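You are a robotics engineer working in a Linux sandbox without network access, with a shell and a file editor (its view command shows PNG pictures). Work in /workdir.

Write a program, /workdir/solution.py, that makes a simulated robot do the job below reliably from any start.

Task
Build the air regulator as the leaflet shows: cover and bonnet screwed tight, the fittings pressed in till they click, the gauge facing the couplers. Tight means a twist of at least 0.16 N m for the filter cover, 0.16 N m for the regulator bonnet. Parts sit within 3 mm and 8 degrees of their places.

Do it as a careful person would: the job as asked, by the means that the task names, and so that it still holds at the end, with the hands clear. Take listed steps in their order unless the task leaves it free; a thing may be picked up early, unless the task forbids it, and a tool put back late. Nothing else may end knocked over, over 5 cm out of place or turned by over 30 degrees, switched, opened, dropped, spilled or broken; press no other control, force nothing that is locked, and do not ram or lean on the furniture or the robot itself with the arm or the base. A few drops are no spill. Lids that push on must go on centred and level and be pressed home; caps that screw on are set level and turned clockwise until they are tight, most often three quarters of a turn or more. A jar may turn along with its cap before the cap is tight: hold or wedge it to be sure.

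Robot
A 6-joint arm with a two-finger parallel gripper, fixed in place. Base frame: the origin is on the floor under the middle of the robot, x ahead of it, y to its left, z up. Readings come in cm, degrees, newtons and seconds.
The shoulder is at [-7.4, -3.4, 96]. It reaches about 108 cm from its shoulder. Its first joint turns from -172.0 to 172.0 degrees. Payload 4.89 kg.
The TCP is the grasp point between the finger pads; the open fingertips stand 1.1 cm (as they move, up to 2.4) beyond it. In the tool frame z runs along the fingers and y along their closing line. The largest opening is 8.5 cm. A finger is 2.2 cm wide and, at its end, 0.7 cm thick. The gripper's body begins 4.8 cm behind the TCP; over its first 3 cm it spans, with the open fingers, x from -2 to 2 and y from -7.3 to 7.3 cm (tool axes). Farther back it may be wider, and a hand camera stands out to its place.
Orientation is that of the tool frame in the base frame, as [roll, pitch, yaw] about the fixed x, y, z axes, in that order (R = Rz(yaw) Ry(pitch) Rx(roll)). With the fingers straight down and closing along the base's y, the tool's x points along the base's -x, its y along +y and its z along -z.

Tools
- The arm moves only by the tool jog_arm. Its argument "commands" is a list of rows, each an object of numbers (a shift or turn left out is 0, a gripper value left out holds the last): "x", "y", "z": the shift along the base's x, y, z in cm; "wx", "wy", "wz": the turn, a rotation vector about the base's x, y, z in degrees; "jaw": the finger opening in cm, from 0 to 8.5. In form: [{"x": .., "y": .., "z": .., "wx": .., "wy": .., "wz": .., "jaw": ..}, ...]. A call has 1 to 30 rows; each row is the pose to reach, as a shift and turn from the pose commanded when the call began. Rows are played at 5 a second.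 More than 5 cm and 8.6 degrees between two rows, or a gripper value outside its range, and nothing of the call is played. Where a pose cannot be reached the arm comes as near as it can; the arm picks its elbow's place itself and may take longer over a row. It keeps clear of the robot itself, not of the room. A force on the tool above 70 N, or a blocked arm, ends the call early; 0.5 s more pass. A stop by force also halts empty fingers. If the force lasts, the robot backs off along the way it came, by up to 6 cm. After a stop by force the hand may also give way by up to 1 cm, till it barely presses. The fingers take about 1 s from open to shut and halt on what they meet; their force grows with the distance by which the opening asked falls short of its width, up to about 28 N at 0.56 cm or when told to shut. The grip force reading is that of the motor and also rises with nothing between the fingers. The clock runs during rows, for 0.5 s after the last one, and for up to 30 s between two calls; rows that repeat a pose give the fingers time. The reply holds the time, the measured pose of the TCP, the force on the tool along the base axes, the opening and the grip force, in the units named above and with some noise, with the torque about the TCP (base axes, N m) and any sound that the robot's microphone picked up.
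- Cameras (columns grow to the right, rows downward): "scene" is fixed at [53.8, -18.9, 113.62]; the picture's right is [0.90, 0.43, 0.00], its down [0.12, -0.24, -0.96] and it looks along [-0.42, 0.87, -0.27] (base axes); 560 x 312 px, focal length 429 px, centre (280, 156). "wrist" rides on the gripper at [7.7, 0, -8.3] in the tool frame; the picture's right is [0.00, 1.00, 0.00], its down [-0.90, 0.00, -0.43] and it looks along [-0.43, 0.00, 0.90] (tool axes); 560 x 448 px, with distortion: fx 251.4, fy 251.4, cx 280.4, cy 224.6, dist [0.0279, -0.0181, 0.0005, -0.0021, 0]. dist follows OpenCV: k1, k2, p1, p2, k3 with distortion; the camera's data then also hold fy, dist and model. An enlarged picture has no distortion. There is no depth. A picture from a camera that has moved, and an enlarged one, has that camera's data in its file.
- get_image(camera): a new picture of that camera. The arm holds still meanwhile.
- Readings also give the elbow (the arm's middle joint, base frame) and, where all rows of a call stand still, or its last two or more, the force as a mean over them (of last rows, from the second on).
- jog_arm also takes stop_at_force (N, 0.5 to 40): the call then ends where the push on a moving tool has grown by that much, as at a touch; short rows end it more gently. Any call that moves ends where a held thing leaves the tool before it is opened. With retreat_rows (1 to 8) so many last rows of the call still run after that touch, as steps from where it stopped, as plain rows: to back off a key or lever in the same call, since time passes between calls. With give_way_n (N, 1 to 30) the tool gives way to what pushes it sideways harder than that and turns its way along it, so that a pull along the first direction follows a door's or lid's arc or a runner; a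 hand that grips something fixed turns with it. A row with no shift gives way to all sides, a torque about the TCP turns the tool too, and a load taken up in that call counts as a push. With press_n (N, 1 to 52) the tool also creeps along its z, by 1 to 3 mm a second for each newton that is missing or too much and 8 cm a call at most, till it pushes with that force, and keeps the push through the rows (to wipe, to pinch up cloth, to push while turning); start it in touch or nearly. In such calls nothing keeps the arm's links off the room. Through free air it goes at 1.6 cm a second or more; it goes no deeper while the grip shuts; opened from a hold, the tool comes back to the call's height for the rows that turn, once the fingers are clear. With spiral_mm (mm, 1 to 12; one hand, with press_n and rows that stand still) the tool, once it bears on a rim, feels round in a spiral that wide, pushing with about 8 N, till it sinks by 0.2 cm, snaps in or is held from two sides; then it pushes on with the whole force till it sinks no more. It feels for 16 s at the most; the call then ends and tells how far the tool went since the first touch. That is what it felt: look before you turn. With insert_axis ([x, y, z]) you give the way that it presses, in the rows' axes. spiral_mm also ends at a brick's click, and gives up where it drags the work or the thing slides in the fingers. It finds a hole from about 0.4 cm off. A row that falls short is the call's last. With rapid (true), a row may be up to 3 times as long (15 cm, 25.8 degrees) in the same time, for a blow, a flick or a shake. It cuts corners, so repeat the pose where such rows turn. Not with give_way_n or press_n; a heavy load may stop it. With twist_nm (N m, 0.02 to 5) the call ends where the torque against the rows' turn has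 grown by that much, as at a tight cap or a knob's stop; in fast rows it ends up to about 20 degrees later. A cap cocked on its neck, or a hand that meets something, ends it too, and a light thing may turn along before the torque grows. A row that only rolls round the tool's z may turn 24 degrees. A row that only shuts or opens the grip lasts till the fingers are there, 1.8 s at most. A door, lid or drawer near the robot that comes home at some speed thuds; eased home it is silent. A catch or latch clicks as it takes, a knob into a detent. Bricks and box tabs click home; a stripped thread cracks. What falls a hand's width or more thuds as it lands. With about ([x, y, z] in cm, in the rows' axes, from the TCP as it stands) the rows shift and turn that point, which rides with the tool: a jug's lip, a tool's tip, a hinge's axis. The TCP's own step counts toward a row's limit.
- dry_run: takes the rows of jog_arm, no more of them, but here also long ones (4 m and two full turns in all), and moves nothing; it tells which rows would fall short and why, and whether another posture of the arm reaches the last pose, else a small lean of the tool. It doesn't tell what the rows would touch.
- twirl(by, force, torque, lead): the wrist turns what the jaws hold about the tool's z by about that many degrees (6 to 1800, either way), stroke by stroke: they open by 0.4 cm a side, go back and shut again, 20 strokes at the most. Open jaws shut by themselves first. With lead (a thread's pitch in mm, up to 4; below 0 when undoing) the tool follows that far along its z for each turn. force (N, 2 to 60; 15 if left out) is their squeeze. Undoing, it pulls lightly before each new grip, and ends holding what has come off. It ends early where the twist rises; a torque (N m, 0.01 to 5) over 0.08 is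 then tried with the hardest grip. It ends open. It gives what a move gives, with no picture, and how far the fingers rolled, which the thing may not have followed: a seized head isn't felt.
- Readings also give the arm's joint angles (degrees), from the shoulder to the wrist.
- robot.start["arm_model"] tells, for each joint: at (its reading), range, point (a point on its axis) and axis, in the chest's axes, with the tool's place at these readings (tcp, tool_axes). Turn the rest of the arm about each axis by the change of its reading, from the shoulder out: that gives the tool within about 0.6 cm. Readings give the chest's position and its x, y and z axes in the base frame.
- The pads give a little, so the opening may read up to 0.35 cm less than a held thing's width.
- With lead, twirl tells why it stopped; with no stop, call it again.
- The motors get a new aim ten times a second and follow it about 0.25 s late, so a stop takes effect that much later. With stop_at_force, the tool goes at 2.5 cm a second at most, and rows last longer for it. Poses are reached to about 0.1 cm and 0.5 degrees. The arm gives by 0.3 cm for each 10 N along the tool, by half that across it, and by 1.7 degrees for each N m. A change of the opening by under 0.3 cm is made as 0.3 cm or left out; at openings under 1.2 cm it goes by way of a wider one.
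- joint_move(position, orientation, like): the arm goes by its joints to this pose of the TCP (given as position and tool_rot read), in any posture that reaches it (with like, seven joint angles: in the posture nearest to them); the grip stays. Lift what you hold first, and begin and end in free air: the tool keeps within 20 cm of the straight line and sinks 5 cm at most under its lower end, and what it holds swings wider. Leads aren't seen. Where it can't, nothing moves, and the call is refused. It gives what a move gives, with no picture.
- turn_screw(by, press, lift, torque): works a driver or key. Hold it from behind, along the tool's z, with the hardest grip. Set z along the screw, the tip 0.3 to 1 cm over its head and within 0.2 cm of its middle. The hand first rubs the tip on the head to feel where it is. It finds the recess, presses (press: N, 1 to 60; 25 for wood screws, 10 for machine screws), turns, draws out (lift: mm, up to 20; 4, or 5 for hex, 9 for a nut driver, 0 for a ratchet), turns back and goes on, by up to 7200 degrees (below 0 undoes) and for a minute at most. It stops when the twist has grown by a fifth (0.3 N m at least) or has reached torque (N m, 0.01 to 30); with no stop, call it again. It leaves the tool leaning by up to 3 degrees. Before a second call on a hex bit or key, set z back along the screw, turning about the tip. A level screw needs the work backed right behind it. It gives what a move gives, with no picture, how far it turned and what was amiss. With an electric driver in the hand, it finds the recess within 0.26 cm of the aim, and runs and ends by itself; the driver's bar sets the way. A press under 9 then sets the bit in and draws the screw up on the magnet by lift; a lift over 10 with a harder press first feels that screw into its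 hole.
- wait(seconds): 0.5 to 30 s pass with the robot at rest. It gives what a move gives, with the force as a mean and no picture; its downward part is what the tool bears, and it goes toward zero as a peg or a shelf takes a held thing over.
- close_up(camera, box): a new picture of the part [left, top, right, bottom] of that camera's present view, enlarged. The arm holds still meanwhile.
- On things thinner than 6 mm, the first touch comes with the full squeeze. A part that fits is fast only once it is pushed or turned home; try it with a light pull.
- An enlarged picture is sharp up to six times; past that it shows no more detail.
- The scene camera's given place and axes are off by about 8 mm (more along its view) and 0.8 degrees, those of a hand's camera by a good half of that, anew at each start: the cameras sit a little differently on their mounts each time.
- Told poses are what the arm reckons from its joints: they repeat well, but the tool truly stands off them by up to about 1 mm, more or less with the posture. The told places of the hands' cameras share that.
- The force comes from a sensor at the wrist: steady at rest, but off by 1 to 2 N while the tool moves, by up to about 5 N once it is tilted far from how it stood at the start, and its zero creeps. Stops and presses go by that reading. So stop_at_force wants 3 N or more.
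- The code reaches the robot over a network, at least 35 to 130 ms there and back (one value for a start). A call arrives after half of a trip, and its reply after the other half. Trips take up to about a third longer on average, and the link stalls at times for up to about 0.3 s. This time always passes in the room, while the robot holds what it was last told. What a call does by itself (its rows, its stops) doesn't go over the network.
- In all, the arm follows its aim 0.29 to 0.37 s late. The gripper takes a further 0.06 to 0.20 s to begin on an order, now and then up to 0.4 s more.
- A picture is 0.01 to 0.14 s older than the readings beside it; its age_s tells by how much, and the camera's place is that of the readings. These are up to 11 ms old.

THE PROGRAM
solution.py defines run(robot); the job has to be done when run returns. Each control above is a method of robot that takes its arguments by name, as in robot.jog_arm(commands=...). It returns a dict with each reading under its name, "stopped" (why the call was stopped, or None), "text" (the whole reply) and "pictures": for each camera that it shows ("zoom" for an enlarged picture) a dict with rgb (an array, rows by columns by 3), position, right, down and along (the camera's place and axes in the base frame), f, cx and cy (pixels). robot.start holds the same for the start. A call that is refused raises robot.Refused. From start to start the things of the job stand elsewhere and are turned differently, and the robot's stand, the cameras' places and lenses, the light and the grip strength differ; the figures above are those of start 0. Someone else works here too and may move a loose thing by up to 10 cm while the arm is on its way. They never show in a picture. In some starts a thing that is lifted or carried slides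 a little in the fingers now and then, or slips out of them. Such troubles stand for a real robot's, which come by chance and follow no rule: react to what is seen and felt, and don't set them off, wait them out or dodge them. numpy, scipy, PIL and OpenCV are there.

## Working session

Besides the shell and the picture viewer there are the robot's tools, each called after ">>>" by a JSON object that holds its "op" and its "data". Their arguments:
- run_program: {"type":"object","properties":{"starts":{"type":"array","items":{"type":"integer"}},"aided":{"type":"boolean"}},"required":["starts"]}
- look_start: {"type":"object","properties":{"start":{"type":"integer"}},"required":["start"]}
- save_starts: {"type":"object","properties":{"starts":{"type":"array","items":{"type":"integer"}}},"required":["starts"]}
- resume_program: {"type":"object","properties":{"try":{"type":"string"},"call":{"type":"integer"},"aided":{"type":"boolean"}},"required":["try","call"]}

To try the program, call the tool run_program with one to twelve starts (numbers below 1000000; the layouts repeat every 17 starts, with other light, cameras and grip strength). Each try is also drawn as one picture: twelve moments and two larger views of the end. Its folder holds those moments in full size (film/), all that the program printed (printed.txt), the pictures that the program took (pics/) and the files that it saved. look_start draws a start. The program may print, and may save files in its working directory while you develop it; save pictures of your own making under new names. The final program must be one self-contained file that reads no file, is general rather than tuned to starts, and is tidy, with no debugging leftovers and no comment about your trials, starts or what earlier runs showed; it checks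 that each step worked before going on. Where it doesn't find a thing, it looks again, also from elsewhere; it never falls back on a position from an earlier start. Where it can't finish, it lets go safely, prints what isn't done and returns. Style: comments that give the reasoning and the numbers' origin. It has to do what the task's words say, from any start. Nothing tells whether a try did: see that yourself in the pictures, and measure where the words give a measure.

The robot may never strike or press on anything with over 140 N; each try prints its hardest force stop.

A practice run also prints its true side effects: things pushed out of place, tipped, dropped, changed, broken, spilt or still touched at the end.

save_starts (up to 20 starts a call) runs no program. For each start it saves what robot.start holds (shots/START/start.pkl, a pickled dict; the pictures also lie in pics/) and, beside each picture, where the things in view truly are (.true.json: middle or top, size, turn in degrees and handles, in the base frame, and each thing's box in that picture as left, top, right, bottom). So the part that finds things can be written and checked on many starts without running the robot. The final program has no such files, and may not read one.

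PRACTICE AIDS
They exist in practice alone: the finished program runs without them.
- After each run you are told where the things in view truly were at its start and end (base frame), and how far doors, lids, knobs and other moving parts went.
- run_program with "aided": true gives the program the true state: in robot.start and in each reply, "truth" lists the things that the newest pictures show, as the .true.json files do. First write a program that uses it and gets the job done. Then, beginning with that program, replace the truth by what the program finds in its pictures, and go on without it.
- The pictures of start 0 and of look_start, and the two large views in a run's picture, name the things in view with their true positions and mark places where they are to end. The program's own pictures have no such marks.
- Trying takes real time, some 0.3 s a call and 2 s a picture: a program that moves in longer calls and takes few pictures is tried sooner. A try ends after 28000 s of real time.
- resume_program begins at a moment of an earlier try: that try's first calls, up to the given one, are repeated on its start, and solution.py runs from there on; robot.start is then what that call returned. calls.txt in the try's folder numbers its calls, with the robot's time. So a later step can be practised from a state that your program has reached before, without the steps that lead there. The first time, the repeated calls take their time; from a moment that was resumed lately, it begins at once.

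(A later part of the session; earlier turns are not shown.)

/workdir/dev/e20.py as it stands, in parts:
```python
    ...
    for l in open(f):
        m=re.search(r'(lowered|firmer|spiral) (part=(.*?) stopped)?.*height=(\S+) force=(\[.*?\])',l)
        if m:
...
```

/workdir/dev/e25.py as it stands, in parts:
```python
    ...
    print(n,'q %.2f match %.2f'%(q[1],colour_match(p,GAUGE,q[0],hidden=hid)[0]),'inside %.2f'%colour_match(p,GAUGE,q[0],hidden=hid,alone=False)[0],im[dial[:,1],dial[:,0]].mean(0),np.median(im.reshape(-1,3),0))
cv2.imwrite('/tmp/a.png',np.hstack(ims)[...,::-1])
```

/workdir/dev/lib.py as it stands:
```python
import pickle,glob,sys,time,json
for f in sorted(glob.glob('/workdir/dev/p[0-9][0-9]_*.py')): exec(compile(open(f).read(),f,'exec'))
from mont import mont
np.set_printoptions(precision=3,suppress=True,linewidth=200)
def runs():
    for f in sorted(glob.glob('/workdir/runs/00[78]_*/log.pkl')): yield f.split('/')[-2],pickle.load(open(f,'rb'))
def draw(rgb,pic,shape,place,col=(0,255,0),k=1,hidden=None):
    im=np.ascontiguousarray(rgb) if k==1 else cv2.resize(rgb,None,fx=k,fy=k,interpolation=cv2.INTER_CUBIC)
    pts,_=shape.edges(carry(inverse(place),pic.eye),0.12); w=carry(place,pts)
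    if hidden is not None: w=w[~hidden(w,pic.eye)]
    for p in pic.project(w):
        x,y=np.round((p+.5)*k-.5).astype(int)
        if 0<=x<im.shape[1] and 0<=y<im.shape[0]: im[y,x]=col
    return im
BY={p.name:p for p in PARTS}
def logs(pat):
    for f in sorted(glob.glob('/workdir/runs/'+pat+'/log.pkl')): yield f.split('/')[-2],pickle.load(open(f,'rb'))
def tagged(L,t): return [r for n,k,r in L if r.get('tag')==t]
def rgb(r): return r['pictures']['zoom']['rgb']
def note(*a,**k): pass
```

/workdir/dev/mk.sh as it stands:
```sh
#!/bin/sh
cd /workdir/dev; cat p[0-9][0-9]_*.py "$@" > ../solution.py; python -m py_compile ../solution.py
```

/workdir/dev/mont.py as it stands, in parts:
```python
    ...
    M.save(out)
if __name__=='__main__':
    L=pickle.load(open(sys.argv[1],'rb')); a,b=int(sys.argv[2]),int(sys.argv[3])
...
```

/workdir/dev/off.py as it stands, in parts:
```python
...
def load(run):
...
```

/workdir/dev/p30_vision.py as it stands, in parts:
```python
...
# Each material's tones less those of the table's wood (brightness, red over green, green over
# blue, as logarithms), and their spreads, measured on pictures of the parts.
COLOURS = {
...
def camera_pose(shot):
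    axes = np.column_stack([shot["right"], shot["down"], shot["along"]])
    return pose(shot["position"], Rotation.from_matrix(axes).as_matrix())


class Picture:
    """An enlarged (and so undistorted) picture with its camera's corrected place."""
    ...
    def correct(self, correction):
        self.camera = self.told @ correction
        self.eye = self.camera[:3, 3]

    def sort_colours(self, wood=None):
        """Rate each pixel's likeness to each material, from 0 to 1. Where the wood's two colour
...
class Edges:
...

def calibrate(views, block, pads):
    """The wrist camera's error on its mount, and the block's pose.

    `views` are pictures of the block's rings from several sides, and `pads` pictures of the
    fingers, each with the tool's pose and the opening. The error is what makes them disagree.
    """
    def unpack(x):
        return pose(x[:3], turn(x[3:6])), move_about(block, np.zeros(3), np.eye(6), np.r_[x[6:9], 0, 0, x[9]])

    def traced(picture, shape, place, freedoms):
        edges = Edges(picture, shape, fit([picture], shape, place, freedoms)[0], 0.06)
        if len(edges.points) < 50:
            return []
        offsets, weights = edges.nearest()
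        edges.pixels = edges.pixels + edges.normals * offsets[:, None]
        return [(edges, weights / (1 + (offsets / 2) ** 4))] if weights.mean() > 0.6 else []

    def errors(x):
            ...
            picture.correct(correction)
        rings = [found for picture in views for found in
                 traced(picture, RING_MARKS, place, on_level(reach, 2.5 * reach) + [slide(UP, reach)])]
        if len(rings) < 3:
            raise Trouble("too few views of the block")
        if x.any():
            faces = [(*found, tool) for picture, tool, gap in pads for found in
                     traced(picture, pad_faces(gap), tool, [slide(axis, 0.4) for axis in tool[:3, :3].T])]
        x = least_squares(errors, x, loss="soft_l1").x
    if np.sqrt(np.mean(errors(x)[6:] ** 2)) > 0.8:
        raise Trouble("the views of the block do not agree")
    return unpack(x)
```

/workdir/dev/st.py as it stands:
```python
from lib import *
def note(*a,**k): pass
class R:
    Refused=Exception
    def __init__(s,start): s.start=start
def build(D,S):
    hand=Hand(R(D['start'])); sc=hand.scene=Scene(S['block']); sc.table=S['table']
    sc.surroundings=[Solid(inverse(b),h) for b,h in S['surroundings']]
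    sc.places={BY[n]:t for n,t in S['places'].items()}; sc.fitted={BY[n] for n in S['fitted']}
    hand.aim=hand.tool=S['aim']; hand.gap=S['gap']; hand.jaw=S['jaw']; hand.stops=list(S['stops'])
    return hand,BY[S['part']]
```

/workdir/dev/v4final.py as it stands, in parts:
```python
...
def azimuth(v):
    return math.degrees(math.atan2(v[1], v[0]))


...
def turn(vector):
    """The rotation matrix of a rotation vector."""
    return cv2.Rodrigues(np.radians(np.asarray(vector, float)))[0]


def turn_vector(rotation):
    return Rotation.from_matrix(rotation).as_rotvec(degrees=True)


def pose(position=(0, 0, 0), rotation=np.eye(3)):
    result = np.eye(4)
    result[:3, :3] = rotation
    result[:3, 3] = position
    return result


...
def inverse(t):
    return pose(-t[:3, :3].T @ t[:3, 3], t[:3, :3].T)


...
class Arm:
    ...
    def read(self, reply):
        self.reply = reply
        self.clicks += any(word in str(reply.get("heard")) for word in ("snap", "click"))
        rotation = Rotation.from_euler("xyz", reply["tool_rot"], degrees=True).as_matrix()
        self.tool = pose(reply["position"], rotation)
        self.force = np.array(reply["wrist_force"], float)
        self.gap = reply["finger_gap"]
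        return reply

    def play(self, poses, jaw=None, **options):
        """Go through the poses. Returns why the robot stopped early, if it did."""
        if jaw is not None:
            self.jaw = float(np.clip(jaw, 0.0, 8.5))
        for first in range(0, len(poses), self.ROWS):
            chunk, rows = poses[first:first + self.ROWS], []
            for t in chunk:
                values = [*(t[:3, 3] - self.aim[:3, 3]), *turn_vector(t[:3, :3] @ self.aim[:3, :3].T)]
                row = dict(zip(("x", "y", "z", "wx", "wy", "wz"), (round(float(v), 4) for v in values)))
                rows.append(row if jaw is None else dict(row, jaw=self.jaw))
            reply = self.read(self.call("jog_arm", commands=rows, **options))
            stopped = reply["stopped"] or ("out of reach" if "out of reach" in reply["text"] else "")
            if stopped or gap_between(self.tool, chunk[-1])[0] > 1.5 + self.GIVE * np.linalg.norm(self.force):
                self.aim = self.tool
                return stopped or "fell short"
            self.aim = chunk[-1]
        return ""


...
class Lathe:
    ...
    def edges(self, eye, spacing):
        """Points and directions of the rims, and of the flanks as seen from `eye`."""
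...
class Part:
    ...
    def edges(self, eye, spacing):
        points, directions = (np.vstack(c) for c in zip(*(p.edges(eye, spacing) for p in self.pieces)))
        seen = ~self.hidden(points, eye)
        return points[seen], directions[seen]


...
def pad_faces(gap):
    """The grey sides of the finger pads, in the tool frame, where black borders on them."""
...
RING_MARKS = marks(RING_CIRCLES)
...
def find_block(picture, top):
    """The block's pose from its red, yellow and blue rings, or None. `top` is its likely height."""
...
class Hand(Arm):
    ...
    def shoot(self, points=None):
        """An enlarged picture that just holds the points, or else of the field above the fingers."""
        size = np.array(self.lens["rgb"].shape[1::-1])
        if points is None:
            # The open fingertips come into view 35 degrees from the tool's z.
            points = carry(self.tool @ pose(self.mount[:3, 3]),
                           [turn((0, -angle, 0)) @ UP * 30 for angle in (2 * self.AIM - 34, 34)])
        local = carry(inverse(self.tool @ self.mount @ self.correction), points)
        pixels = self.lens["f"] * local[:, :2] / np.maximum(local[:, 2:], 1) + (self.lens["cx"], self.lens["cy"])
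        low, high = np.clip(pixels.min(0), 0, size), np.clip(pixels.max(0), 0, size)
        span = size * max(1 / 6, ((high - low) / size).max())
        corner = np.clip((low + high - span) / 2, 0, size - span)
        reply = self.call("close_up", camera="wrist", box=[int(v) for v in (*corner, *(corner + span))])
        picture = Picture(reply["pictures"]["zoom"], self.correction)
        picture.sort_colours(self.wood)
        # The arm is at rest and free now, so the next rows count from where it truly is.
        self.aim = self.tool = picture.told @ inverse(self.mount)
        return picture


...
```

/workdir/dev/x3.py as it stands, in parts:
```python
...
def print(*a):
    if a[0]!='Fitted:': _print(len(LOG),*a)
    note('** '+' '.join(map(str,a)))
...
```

```bash
cd /workdir/dev; cat ../runs/045_start92/notes.txt | cut -c1-250; cat > e44.py <<'EOF'
exec(open('st.py').read())
run=sys.argv[1]
d=pickle.load(open('/workdir/runs/%s/log2.pkl'%run,'rb')); L=d['log']
C=d['correction']; print('corr',C[:3,3],turn_vector(C[:3,:3])); print('block',d['block'][:3,3],azimuth(d['block'][:3,0]))
for i,(n,k,r) in enumerate(L[:20]):
    for t in r.get('truth') or []:
        if t['name']=='regulator block': print(i+1,t['centre'],t['yaw'],t.get('size'))
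EOF
python e44.py 045_start92; for r in 043_start14 043_start15 043_start16; do python e44.py $r | head -3; done
```

```text
 32    65 confirm part=filter element score=0.86 q=0.70 place=@[75.83, 27.69, 72.75] z[0.0, 0.0, 1.0] TRUE [75.8, 27.8, 76.0] yaw -136.0 tilt 0 err [0.03, -0.11, -1.25]
 32    65 plan part=filter element picks=1518 score=3.37 lean=0 bite=2.28 place=@[75.83, 27.69, 72.75] z[0.0, 0.0, 1.0]
 34    73 hover part=filter element score=0.75 distance=0.08 angle=0.00 place=@[75.82, 27.77, 72.75] z[0.0, 0.0, 1.0] TRUE [75.8, 27.8, 76.0] yaw -136.0 tilt 0 err [0.02, -0.03, -1.25]
 37    79 closed gap=2.41 width=2.40 force=[0.1, 0.0, 0.2]
 40    82 block q=0.64 found=True shift=[-0.02, 0.06, 0.0] turn=0.01
 41    82 grip part=filter element q=0.88 n=108 TRUE [58.1, 31.8, 82.9] yaw -131.0 tilt 0
 41    82 slid tip=[-0.02, 0.01, 0.02] angle=0.00
 43    87 lowered part=filter element stopped=stopped in row 13: the force on the tool changed by as much as was ask height=0.77 force=[-0.1, -0.5, 0.5]
 44    89 firmer stopped= height=0.63 force=[-1.9, -1.1, 10.1]
 45    90 firmer stopped= height=0.63 force=[-4.0, -1.6, 21.8]
 46    92 firmer stopped= height=0.63 force=[-6.1, -2.5, 31.0]
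 47   109 spiral height=0.65 force=[-1.0, 0.2, 7.3] text=None
 50   112 block q=0.62 found=True shift=[-0.07, 0.1, 0.0] turn=1.19
 51   112 grip part=filter element q=0.90 n=108 TRUE [58.1, 31.8, 82.7] yaw -132.0 tilt 0
 51   112 slid tip=[0.0, -0.0, -0.0] angle=0.00
 53   116 lowered part=filter element stopped=stopped in row 13: the force on the tool changed by as much as was ask height=0.64 force=[-0.2, -0.1, 0.7]
 54   118 firmer stopped= height=0.63 force=[-2.3, -0.9, 10.2]
 55   120 firmer stopped= height=0.63 force=[-5.2, -2.2, 21.2]
 56   122 firmer stopped= height=0.63 force=[-7.3, -2.8, 30.8]
 57   139 spiral height=0.63 force=[-3.3, 1.4, 7.6] text=None
 58   140 ** Trouble: the filter element does not go into its port 
corr [-0.022 -0.53  -0.361] [ 0.17   0.441 -0.786]
block [55.9   25.1   75.551] -91.08584464895246
3 [56.0, 25.0, 75.9] -90.0 [20.4, 10.0, 3.8]
4 [56.0, 25.0, 75.9] -90.0 [20.4, 10.0, 3.8]
5 [56.0, 25.0, 75.9] -90.0 [20.4, 10.0, 3.8]
6 [56.0, 25.0, 75.9] -90.0 [20.4, 10.0, 3.8]
7 [56.0, 25.0, 75.9] -90.0 [20.4, 10.0, 3.8]
8 [56.0, 25.0, 75.9] -90.0 [20.4, 10.0, 3.8]
9 [56.0, 25.0, 75.9] -90.0 [20.4, 10.0, 3.8]
10 [56.0, 25.0, 75.9] -90.0 [20.4, 10.0, 3.8]
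11 [56.0, 25.0, 75.9] -90.0 [20.4, 10.0, 3.8]
12 [56.0, 25.0, 75.9] -90.0 [20.4, 10.0, 3.8]
13 [56.0, 25.0, 75.9] -90.0 [20.4, 10.0, 3.8]
14 [56.0, 25.0, 75.9] -90.0 [20.4, 10.0, 3.8]
15 [56.0, 25.0, 75.9] -90.0 [20.4, 10.0, 3.8]
16 [56.0, 25.0, 75.9] -90.0 [20.4, 10.0, 3.8]
17 [56.0, 25.0, 75.9] -90.0 [20.4, 10.0, 3.8]
18 [56.0, 25.0, 75.9] -90.0 [20.4, 10.0, 3.8]
corr [ 0.092 -0.145 -0.771] [-0.026  0.115 -0.241]
block [35.855 64.37  76.822] -49.258852678618986
1 [36.1, 64.3, 75.9] -45.0 [20.4, 10.0, 3.8]
corr [-0.281  0.469  0.455] [-0.018 -0.373  0.349]
block [39.483 67.941 76.853] -52.62847737805399
1 [39.6, 67.9, 75.9] -45.0 [20.4, 10.0, 3.8]
corr [ 0.411  0.376 -0.942] [-0.349 -0.289 -0.051]
block [25.635 67.948 76.81 ] -45.44570583787552
1 [25.5, 67.9, 75.9] -45.0 [20.4, 10.0, 3.8]
```

```bash
cd /workdir/dev; cat > e45.py <<'EOF'
exec(open('st.py').read())
import inspect
src=open('p30_vision.py').read(); src=src[src.index('def calibrate'):]
src=src.replace("        return [(edges, weights /","        print('   traced n',len(edges.points),'w %.2f'%weights.mean())\n        return [(edges, weights /").replace("        x = least_squares(errors, x, loss=\"soft_l1\").x","        x = least_squares(errors, x, loss=\"soft_l1\").x; print('rings',len(rings),'faces',len(faces),x,'rms %.2f'%np.sqrt(np.mean(errors(x)[6:] ** 2)))")
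exec(src)
def inputs(run):
    d=pickle.load(open('/workdir/runs/%s/log2.pkl'%run,'rb')); L=d['log']
    cs=[i for i in range(len(L)) if L[i][0]=='close_up']
    mount=inverse(pose(d['start']['position'],Rotation.from_euler('xyz',d['start']['tool_rot'],degrees=True).as_matrix()))@camera_pose(d['start']['pictures']['wrist'])
    def pic(i):
        p=Picture(L[i][2]['pictures']['zoom']); p.sort_colours(d['wood']); p.rgb=L[i][2]['pictures']['zoom']['rgb']; return p
    for k,i in enumerate(cs):
        B=find_block(pic(i),77.8)
        if B is not None: break
    pk=[j for j,i in enumerate(cs) if L[i-1][1]['commands'][-1].get('jaw')==3.0][0]
    views=[pic(i) for i in cs[k+1:pk]]
    pads=[(pic(i),pic(i).told@inverse(mount),L[i-1][2]['finger_gap']) for i in cs[pk:pk+2]]
    return views,B,pads
if __name__=='__main__':
  for run in sys.argv[1:]:
    views,B,pads=inputs(run); print(run,B[:3,3])
    C,B=calibrate(views,B,pads); print(B[:3,3])
    ims=[]
    for p,tool,gap in pads:
        p.correct(C); g=(255*(p.rgb/255.)**0.5).astype(np.uint8); ims.append(draw(g,p,pad_faces(gap),tool))
    p=views[-1]; ims.append(draw(p.rgb.copy(),p,RING_MARKS,B))
    cv2.imwrite('/tmp/a.png',np.hstack(ims)[...,::-1])
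EOF
python e45.py 043_start14 045_start92
```

```text
Traceback (most recent call last):
  File "/workdir/dev/e45.py", line 21, in <module>
    views,B,pads=inputs(run); print(run,B[:3,3])
                 ~~~~~~^^^^^
  File "/workdir/dev/e45.py", line 15, in inputs
    pk=[j for j,i in enumerate(cs) if L[i-1][1]['commands'][-1].get('jaw')==3.0][0]
                                      ~~~~~~~~~^^^^^^^^^^^^
KeyError: 'commands'
```

View /tmp/a.png

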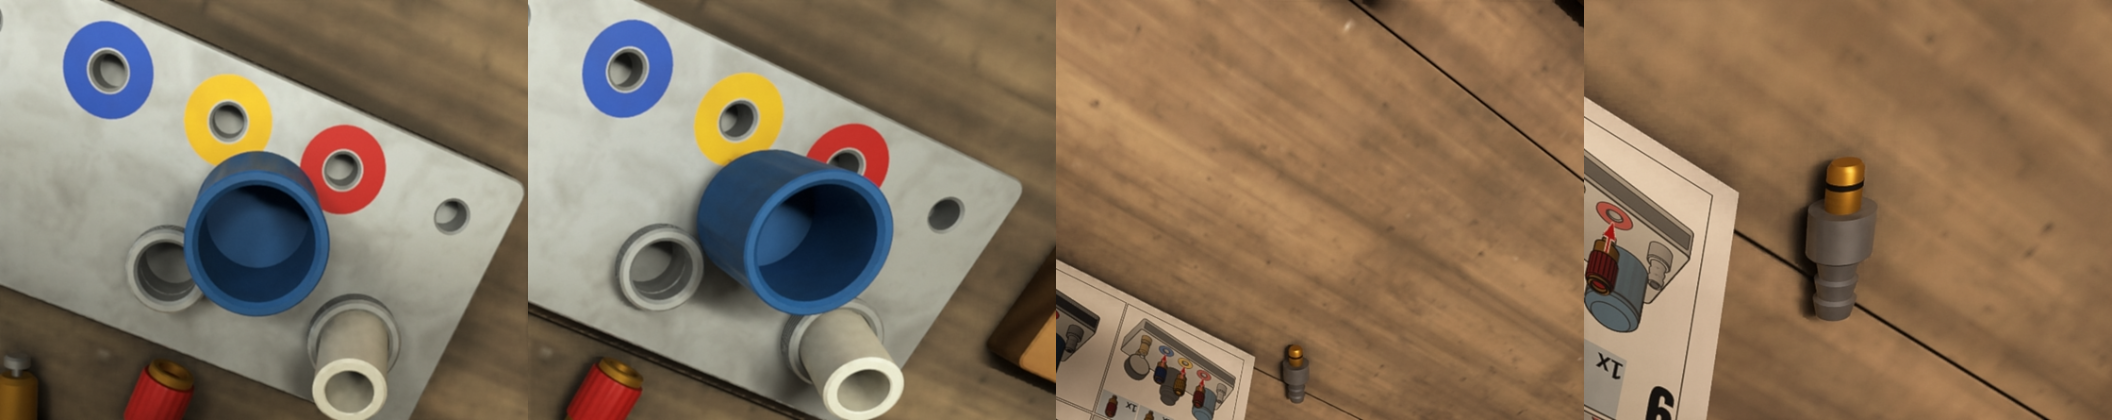

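```bash
cd /workdir/dev; sed -i "s/L\[i-1\]\[1\]\['commands'\]\[-1\]/L[i-1][1].get('commands',[{}])[-1]/" e45.py; python e45.py 043_start14 045_start92
```

```text
043_start14 [36.397 64.719 75.94 ]
   traced n 288 w 1.00
   traced n 288 w 1.00
   traced n 288 w 1.00
   traced n 288 w 1.00
rings 4 faces 0 [ 0.151 -0.175 -0.823 -0.114 -0.029 -0.177 -0.371 -0.346  0.877  0.145] rms 0.16
   traced n 288 w 1.00
   traced n 288 w 1.00
   traced n 288 w 1.00
   traced n 288 w 1.00
   traced n 84 w 1.00
   traced n 84 w 1.00
rings 4 faces 2 [ 0.092 -0.145 -0.771 -0.026  0.115 -0.241 -0.376 -0.342  0.882  0.269] rms 0.25
[36.022 64.377 76.822]
045_start92 [56.809 25.043 75.38 ]
   traced n 288 w 1.00
   traced n 288 w 1.00
   traced n 288 w 1.00
   traced n 288 w 0.59
rings 3 faces 0 [-0.07  -0.614 -0.221  0.135  0.343  0.085 -0.812 -0.137  0.012  0.054] rms 0.17
   traced n 288 w 1.00
   traced n 288 w 1.00
   traced n 288 w 1.00
   traced n 288 w 0.37
   traced n 84 w 0.68
   traced n 84 w 0.49
rings 3 faces 1 [-0.022 -0.53  -0.361  0.17   0.441 -0.786 -0.811 -0.109  0.171  0.89 ] rms 0.22
[55.998 24.934 75.551]
```

View /tmp/a.png

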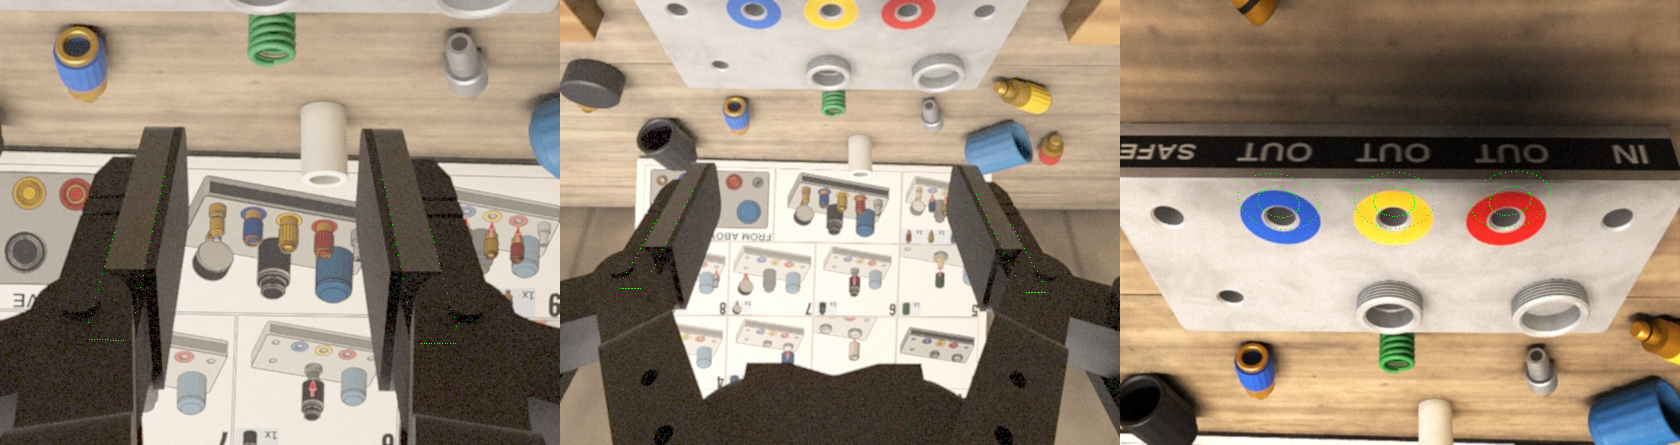

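```bash
cd /workdir/dev; ./mk.sh x3.py; cat ../runs/04[0-3]_*/notes.txt ../runs/03*/notes.txt 2>/dev/null | grep -A1 firmer | grep firmer | sed 's/.*height=//' | awk -F'[][, ]+' '{print int($5/5)*5}' | sort -n | uniq -c
```

```text
      1 -5
    120 0
     26 5
     12 10
      3 15
```

>>> {"op": "run_program", "data": {"starts": [92], "aided": true}}

```text
start 92: the program ran to its end; ended at 1415 s after 551 calls; force stops 0; side effects: none; picture: runs/046_start92/film.png
truly, at the start (base frame, cm): filter element middle [75.8, 27.8, 76.0], turned -136.0 degrees; valve plunger middle [46.4, 36.2, 76.5], turned -175.0 degrees; coil spring middle [64.1, 25.1, 75.5], turned 5.0 degrees; hose nipple middle [69.0, 33.9, 74.9], turned -162.0 degrees; red coupler middle [75.7, 47.9, 75.1], turned -163.0 degrees; yellow coupler middle [64.5, 40.1, 75.1], turned -117.0 degrees; blue coupler middle [69.2, 16.4, 75.1], turned -5.0 degrees; safety valve middle [44.0, 19.8, 74.9], turned 144.0 degrees; pressure gauge middle [64.4, 5.7, 75.1], turned -123.0 degrees; filter cover middle [73.6, 41.1, 76.1], turned -42.0 degrees; regulator bonnet middle [74.1, 8.8, 75.9], turned 7.0 degrees; cylinder liner middle [59.5, -37.5, 76.5], turned -90.0 degrees; wooden stand middle [54.0, 2.5, 75.1], turned -90.0 degrees; valve plate middle [62.0, -48.0, 74.5], turned -93.0 degrees
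truly, at the end (base frame, cm): filter element middle [76.7, 27.4, 76.0], turned -139.0 degrees; valve plunger middle [46.4, 36.2, 76.5], turned -175.0 degrees; coil spring middle [64.1, 25.1, 75.5], turned 5.0 degrees; hose nipple middle [69.0, 33.9, 74.9], turned -162.0 degrees; red coupler middle [75.7, 47.9, 75.1], turned -163.0 degrees; yellow coupler middle [64.5, 40.1, 75.1], turned -117.0 degrees; blue coupler middle [69.2, 16.4, 75.1], turned -5.0 degrees; safety valve middle [44.0, 19.8, 74.9], turned 144.0 degrees; pressure gauge middle [64.4, 5.7, 75.1], turned -123.0 degrees; filter cover middle [73.6, 41.1, 76.1], turned -42.0 degrees; regulator bonnet middle [74.1, 8.8, 75.9], turned 7.0 degrees; leaflet middle [91.5, 22.6, 87.3], turned -93.0 degrees; regulator block middle [55.3, 24.4, 75.9], turned -117.0 degrees; wooden stand middle [54.0, 47.5, 75.1], turned -90.0 degrees; wooden stand middle [54.0, 2.5, 75.1], turned -90.0 degrees
57 Trouble: the filter element does not go into its port
92 Trouble: the filter element does not go into its port
133 Trouble: the filter element does not go into its port
173 Trouble: the filter element does not go into its port
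211 Trouble: the filter element does not go into its port
243 Trouble: the filter element does not go into its port
275 Trouble: the filter element does not go into its port
310 Trouble: the filter element does not go into its port
342 Trouble: the filter element does not go into its port
377 Trouble: the filter element does not go into its port
415 Trouble: the filter element does not go into its port
447 Trouble: the filter element does not go into its port
479 Trouble: the filter element does not go into its port
511 Trouble: the filter element does not go into its port
546 Trouble: the filter element does not go into its port
551 Stopped: the filter element does not go into its port
551 Not done: filter element, filter cover, valve plunger, coil spring, regulator bonnet, pressure gauge, safety valve, hose nipple, blue coupler, yellow coupler, red coupler
cpu 108 calls 551
```

```bash
cd /workdir/dev; python - <<'EOF'
import pickle,numpy as np
d=pickle.load(open('/workdir/runs/046_start92/log2.pkl','rb')); L=d['log']
F=[(round(float(np.linalg.norm(r['wrist_force'])),1),i+1,{a:b for a,b in k.items() if a!='commands'},r['wrist_force']) for i,(n,k,r) in enumerate(L) if 'wrist_force' in r]
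for f in sorted(F,key=lambda f:-f[0])[:6]: print(f)
for i,(n,k,r) in enumerate(L):
    if 'spiral_mm' in k: print(i+1,r['wrist_force'],r['stopped'] and r['stopped'][:60], r['text'][-0:][:0])
EOF
awk '{d=$2-p; p=$2; printf "%s%s ", ($4=="close_up"?"\n"$1"P":""), ($4=="close_up"?"":sprintf("%.1f",d))}' ../runs/044_start92/calls.txt | awk 'NF>6'
```

```text
(24.2, 118, {'stop_at_force': 13}, [-5.2, -2.1, 23.5])
(24.1, 159, {'stop_at_force': 13}, [-5.1, -1.4, 23.5])
(13.5, 298, {'press_n': 12, 'spiral_mm': 4, 'insert_axis': [0, 0, -1]}, [-2.8, -8.1, 10.4])
(13.0, 172, {'press_n': 12, 'spiral_mm': 4, 'insert_axis': [0, 0, -1]}, [-6.8, -5.4, 9.7])
(12.6, 478, {'press_n': 12, 'spiral_mm': 4, 'insert_axis': [0, 0, -1]}, [0.1, 1.0, 12.6])
(11.9, 117, {'stop_at_force': 13}, [-2.1, -1.6, 11.6])
45 [-0.5, 0.5, 8.6] None 
56 [-4.1, -0.9, 8.6] None 
80 [-1.6, 6.1, 7.5] None 
91 [-1.7, -0.4, 7.8] None 
120 [-6.0, 0.4, 8.6] None 
132 [1.7, -1.0, 8.8] None 
161 [-5.5, -2.0, 8.2] None 
172 [-6.8, -5.4, 9.7] None 
199 [2.3, 3.3, 8.7] None 
210 [-5.3, -1.4, 7.7] None 
234 [3.6, -5.7, 8.4] None 
242 [1.3, 3.6, 6.5] None 
266 [1.9, -0.7, 8.9] None 
274 [-2.4, -5.1, 8.0] None 
298 [-2.8, -8.1, 10.4] None 
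309 [-0.9, -0.7, 7.3] None 
333 [-2.4, -7.7, 8.3] None 
341 [-3.0, 0.0, 7.9] None 
365 [5.6, 0.7, 9.0] None 
376 [-4.7, -2.1, 10.2] None 
403 [-0.1, -1.8, 7.2] None 
414 [-0.1, 0.6, 9.6] None 
438 [1.9, -1.9, 6.2] None 
446 [-1.2, -2.9, 10.5] None 
470 [1.1, 0.8, 7.0] None 
478 [0.1, 1.0, 12.6] None 
502 [-1.1, 2.4, 6.9] None 
510 [-0.5, -0.5, 9.1] None 
534 [-0.2, 1.6, 9.4] None 
545 [-5.3, -0.5, 8.0] None 
41P 1.0 3.6 1.8 1.7 1.8 16.9 1.4 1.2 
51P 1.0 3.1 2.4 17.3 1.4 1.3 2.2 4.7 1.5 1.6 1.0 2.8 
75P 1.1 3.6 1.5 1.6 1.6 16.9 1.4 1.2 
85P 1.1 3.4 1.6 1.5 1.6 16.9 1.4 1.2 2.1 4.7 1.7 1.6 1.0 2.6 
111P 1.0 3.4 1.9 2.0 1.9 17.0 1.3 1.3 
121P 1.1 3.3 1.9 2.0 2.0 16.9 1.4 1.2 2.2 4.7 1.6 1.5 1.0 3.8 
147P 1.1 3.6 1.8 1.5 1.6 17.0 1.3 1.2 
157P 1.0 3.2 2.0 1.6 1.5 17.0 1.4 1.1 2.2 4.7 1.5 1.6 1.0 4.8 
183P 1.1 3.4 1.9 2.0 1.7 17.0 1.3 1.3 
193P 1.0 3.4 1.9 1.8 1.8 16.9 1.4 1.2 2.2 4.6 1.8 1.5 1.1 3.8 
219P 1.0 3.2 2.0 1.6 1.5 17.0 1.4 1.2 
229P 1.1 3.3 2.0 1.5 1.6 17.0 1.4 1.1 2.2 4.6 1.8 1.5 1.1 4.6 
255P 1.0 3.2 1.9 1.8 1.8 16.9 1.4 1.2 
265P 1.1 3.1 2.0 1.7 1.8 16.9 1.4 1.1 2.2 4.6 1.5 1.6 1.0 4.4 
291P 1.1 3.5 1.8 1.6 1.6 17.0 1.4 1.2 
301P 1.1 3.4 1.8 1.6 1.5 17.0 1.3 1.2 2.3 4.7 1.6 1.6 1.0 1.9 
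327P 1.0 3.4 2.3 17.4 1.3 1.2 
335P 1.1 3.2 2.0 1.7 1.8 16.9 1.4 1.1 2.2 5.1 1.7 1.6 1.0 1.8 
361P 1.0 3.4 1.9 1.8 1.8 17.1 1.4 1.2 
371P 1.0 3.4 1.8 1.7 1.8 16.9 1.4 1.2 2.1 4.7 1.6 1.5 1.0 2.0 
397P 1.1 3.5 1.5 1.6 1.5 17.0 1.4 1.2 
407P 1.0 3.5 1.5 1.6 1.5 17.0 1.4 1.2 2.1 4.6 1.7 1.7 1.0 3.9 
433P 1.0 3.0 2.3 2.6 1.3 1.3 
441P 1.1 3.3 2.1 17.4 1.4 1.1 2.2 4.7 2.0 1.6 1.0 5.4 
465P 1.0 3.3 2.3 17.3 1.4 1.3 
473P 1.0 3.5 1.7 1.8 1.7 17.0 1.4 1.1 2.2 4.6 1.6 1.5 1.0 5.2 
499P 1.1 3.1 1.9 1.8 1.8 16.9 1.4 1.2 
509P 1.0 3.1 2.3 17.4 1.4 1.1 2.2 4.8 1.5 1.6 1.1 4.9 
533P 1.0 3.6 1.7 1.8 1.7 17.0 1.3 1.3 
543P 1.0 3.5 1.7 1.8 1.8 16.9 1.4 1.1 2.4 4.7 1.6 1.6 
```

```bash
cd /workdir/dev; awk '{d=$2-p; p=$2; printf "%s%s ", ($4=="close_up"?"\n"$1"P":""), ($4=="close_up"?"":sprintf("%.1f",d))}' ../runs/044_start92/calls.txt | awk 'NF>2 && NF<=6' | tr '\n' '|'; printf 'def run(robot):\n    print(robot.start["wrist_force"], robot.start["stopped"], robot.start["position"])\n' > ../solution.py
```

```text
34P 1.1 3.0 1.9 |68P 1.0 3.0 1.9 |104P 1.1 2.9 2.0 |140P 1.1 2.9 2.0 |176P 1.1 3.0 1.7 |212P 1.0 3.0 2.0 |248P 1.1 3.0 1.9 |284P 1.1 2.9 2.0 |320P 1.0 3.0 1.7 |354P 1.0 3.0 1.9 |390P 1.1 2.9 1.8 |426P 1.1 2.9 2.2 |458P 1.0 3.0 2.0 |492P 1.1 2.9 1.8 |526P 1.0 3.0 1.9 |
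```

>>> {"op": "resume_program", "data": {"try": "044_start92", "call": 437}}

```text
start 92: the program ran to its end; ended at 1110 s after 0 calls; force stops 1, the hardest at 70 N; side effects: air body is still touched; air element is still touched; picture: runs/047_start92/film.png
truly, at the start (base frame, cm): filter element middle [75.8, 27.8, 76.0], turned -136.0 degrees; valve plunger middle [46.4, 36.2, 76.5], turned -175.0 degrees; coil spring middle [64.1, 25.1, 75.5], turned 5.0 degrees; hose nipple middle [69.0, 33.9, 74.9], turned -162.0 degrees; red coupler middle [75.7, 47.9, 75.1], turned -163.0 degrees; yellow coupler middle [64.5, 40.1, 75.1], turned -117.0 degrees; blue coupler middle [69.2, 16.4, 75.1], turned -5.0 degrees; safety valve middle [44.0, 19.8, 74.9], turned 144.0 degrees; pressure gauge middle [64.4, 5.7, 75.1], turned -123.0 degrees; filter cover middle [73.6, 41.1, 76.1], turned -42.0 degrees; regulator bonnet middle [74.1, 8.8, 75.9], turned 7.0 degrees; cylinder liner middle [59.5, -37.5, 76.5], turned -90.0 degrees; wooden stand middle [54.0, 2.5, 75.1], turned -90.0 degrees; valve plate middle [62.0, -48.0, 74.5], turned -93.0 degrees
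truly, at the end (base frame, cm): filter element middle [58.1, 33.2, 79.5], turned -141.0 degrees; valve plunger middle [46.4, 36.2, 76.5], turned -175.0 degrees; coil spring middle [64.1, 25.1, 75.5], turned 5.0 degrees; hose nipple middle [69.0, 33.9, 74.9], turned -162.0 degrees; red coupler middle [75.7, 47.9, 75.1], turned -163.0 degrees; yellow coupler middle [64.5, 40.1, 75.1], turned -117.0 degrees; blue coupler middle [69.2, 16.4, 75.1], turned -5.0 degrees; safety valve middle [44.0, 19.8, 74.9], turned 144.0 degrees; pressure gauge middle [64.4, 5.7, 75.1], turned -123.0 degrees; filter cover middle [73.6, 41.1, 76.1], turned -42.0 degrees; regulator bonnet middle [74.1, 8.8, 75.9], turned 7.0 degrees; regulator block middle [54.6, 26.9, 75.9], turned -101.0 degrees; wooden stand middle [54.0, 47.5, 75.1], turned -90.0 degrees; wooden stand middle [54.0, 2.5, 75.1], turned -90.0 degrees; leaflet middle [91.5, 22.6, 87.3], turned -93.0 degrees
[0.5, -0.1, 1.2] stopped in row 2: the force on the tool passed its limit at 70 N (the readings are from after the stop); the commanded pose is now the measured one [57.95, 33.11, 80.15]
```

```bash
cd /workdir/dev; cp v4final.py ../solution.py; cat > cal.py <<'EOF'
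exec(open('st.py').read())
import os
def shots(run,n=14):
    calls=[int(l.split()[0]) for l in open('/workdir/runs/%s/calls.txt'%run) if 'close_up' in l][:n]
    out=[]
    for c,f in zip(calls,sorted(glob.glob('/workdir/runs/%s/pics/*zoom.png'%run))):
        j=json.load(open(f[:-3]+'json')); j['rgb']=np.ascontiguousarray(cv2.imread(f)[...,::-1]); out.append(j)
    return out
def inputs(run,extra=np.eye(4)):
    Z=shots(run); w=json.load(open('/workdir/runs/%s/pics/000_wrist.json'%run))
    c=turn((0,-math.degrees(math.atan2(.43,.90)),0))
    def pic(j,wood=None):
        p=Picture(j); p.true_told=p.told; p.told=p.told@extra; p.correct(np.eye(4)); p.sort_colours(wood); p.rgb=j['rgb']; return p
    for k,j in enumerate(Z):
        p=pic(j); B=find_block(p,77.8)
        if B is not None: break
    else: return None
    P=[pic(j,p.wood) for j in Z[k+1:k+7]]
    pk=[i for i in range(1,len(P)) if math.dist(P[i].eye,P[i-1].eye)<0.3][0]
    return P[:pk],B,[(q,q.true_told@inverse(MOUNT),gap) for q,gap in zip(P[pk:pk+2],(3.0,7.5))]
d=pickle.load(open('/workdir/runs/045_start92/log2.pkl','rb'))
MOUNT=inverse(pose(d['start']['position'],Rotation.from_euler('xyz',d['start']['tool_rot'],degrees=True).as_matrix()))@camera_pose(d['start']['pictures']['wrist'])
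def allruns():
    seen={}
    for f in sorted(glob.glob('/workdir/runs/0[2-4]*_start*/pics/005_zoom.png')):
        r=f.split('/')[3]; seen[int(r.split('start')[1])]=r
    return [seen[k] for k in sorted(seen)]
EOF
python - <<'EOF'
import os; os.chdir('/workdir/dev'); import sys; sys.path.insert(0,'.')
exec(open('cal.py').read())
print(MOUNT); print(allruns())
for r in ('043_start14','043_start15'):
    d=pickle.load(open('/workdir/runs/%s/log2.pkl'%r,'rb'))
    print(inverse(pose(d['start']['position'],Rotation.from_euler('xyz',d['start']['tool_rot'],degrees=True).as_matrix()))@camera_pose(d['start']['pictures']['wrist']))
    print([x[2].get('finger_gap') for x in d['log'][10:16]])
print(json.load(open('/workdir/runs/044_start92/pics/005_zoom.json')))
EOF
```

```text
[[-0.001 -0.903 -0.43   7.54 ]
 [ 1.    -0.    -0.001 -0.036]
 [ 0.001 -0.43   0.903 -7.97 ]
 [ 0.     0.     0.     1.   ]]
['042_start1', '039_start2', '039_start3', '039_start4', '039_start5', '040_start6', '040_start7', '042_start8', '042_start9', '042_start10', '040_start11', '040_start12', '042_start13', '043_start14', '043_start15', '043_start16', '024_start30', '027_start32', '025_start33', '024_start34', '025_start35', '025_start36', '025_start37', '024_start38', '025_start39', '025_start40', '025_start41', '028_start42', '026_start43', '028_start44', '026_start45', '026_start46', '026_start47', '026_start48', '029_start49', '033_start50', '032_start51', '030_start52', '033_start53', '031_start54', '033_start55', '030_start56', '033_start57', '030_start58', '030_start59', '034_start60', '035_start61', '036_start62', '035_start63', '035_start64', '035_start65', '035_start66', '035_start67', '035_start68', '035_start69', '035_start70', '035_start71', '037_start72', '037_start73', '037_start74', '037_start75',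 '037_start76', '037_start77', '037_start78', '037_start79', '037_start80', '037_start81', '037_start82', '037_start83', '038_start84', '039_start85', '038_start86', '038_start87', '038_start88', '044_start89', '044_start90', '044_start91', '046_start92', '044_start93', '044_start94', '044_start95', '044_start96', '044_start97', '044_start98', '044_start99', '044_start100']
[[-0.001 -0.903 -0.43   7.7  ]
 [ 1.    -0.001  0.001  0.02 ]
 [-0.001 -0.43   0.903 -8.31 ]
 [ 0.     0.     0.     1.   ]]
[2.95, None, 7.52, None, 8.51, None]
[[-0.001 -0.903 -0.431  7.674]
 [ 1.    -0.001 -0.001 -0.044]
 [ 0.    -0.431  0.903 -8.237]
 [ 0.     0.     0.     1.   ]]
[2.96, None, 7.49, None, 8.47, None]
{'position': [51.18, 18.55, 124.08], 'right': [-0.3483, 0.9374, -0.0006], 'down': [0.8449, 0.3141, 0.433], 'along': [0.4061, 0.1503, -0.9014], 'f': 487.5, 'cx': 279.7, 'cy': 372.8, 'age_s': 0.042}
```

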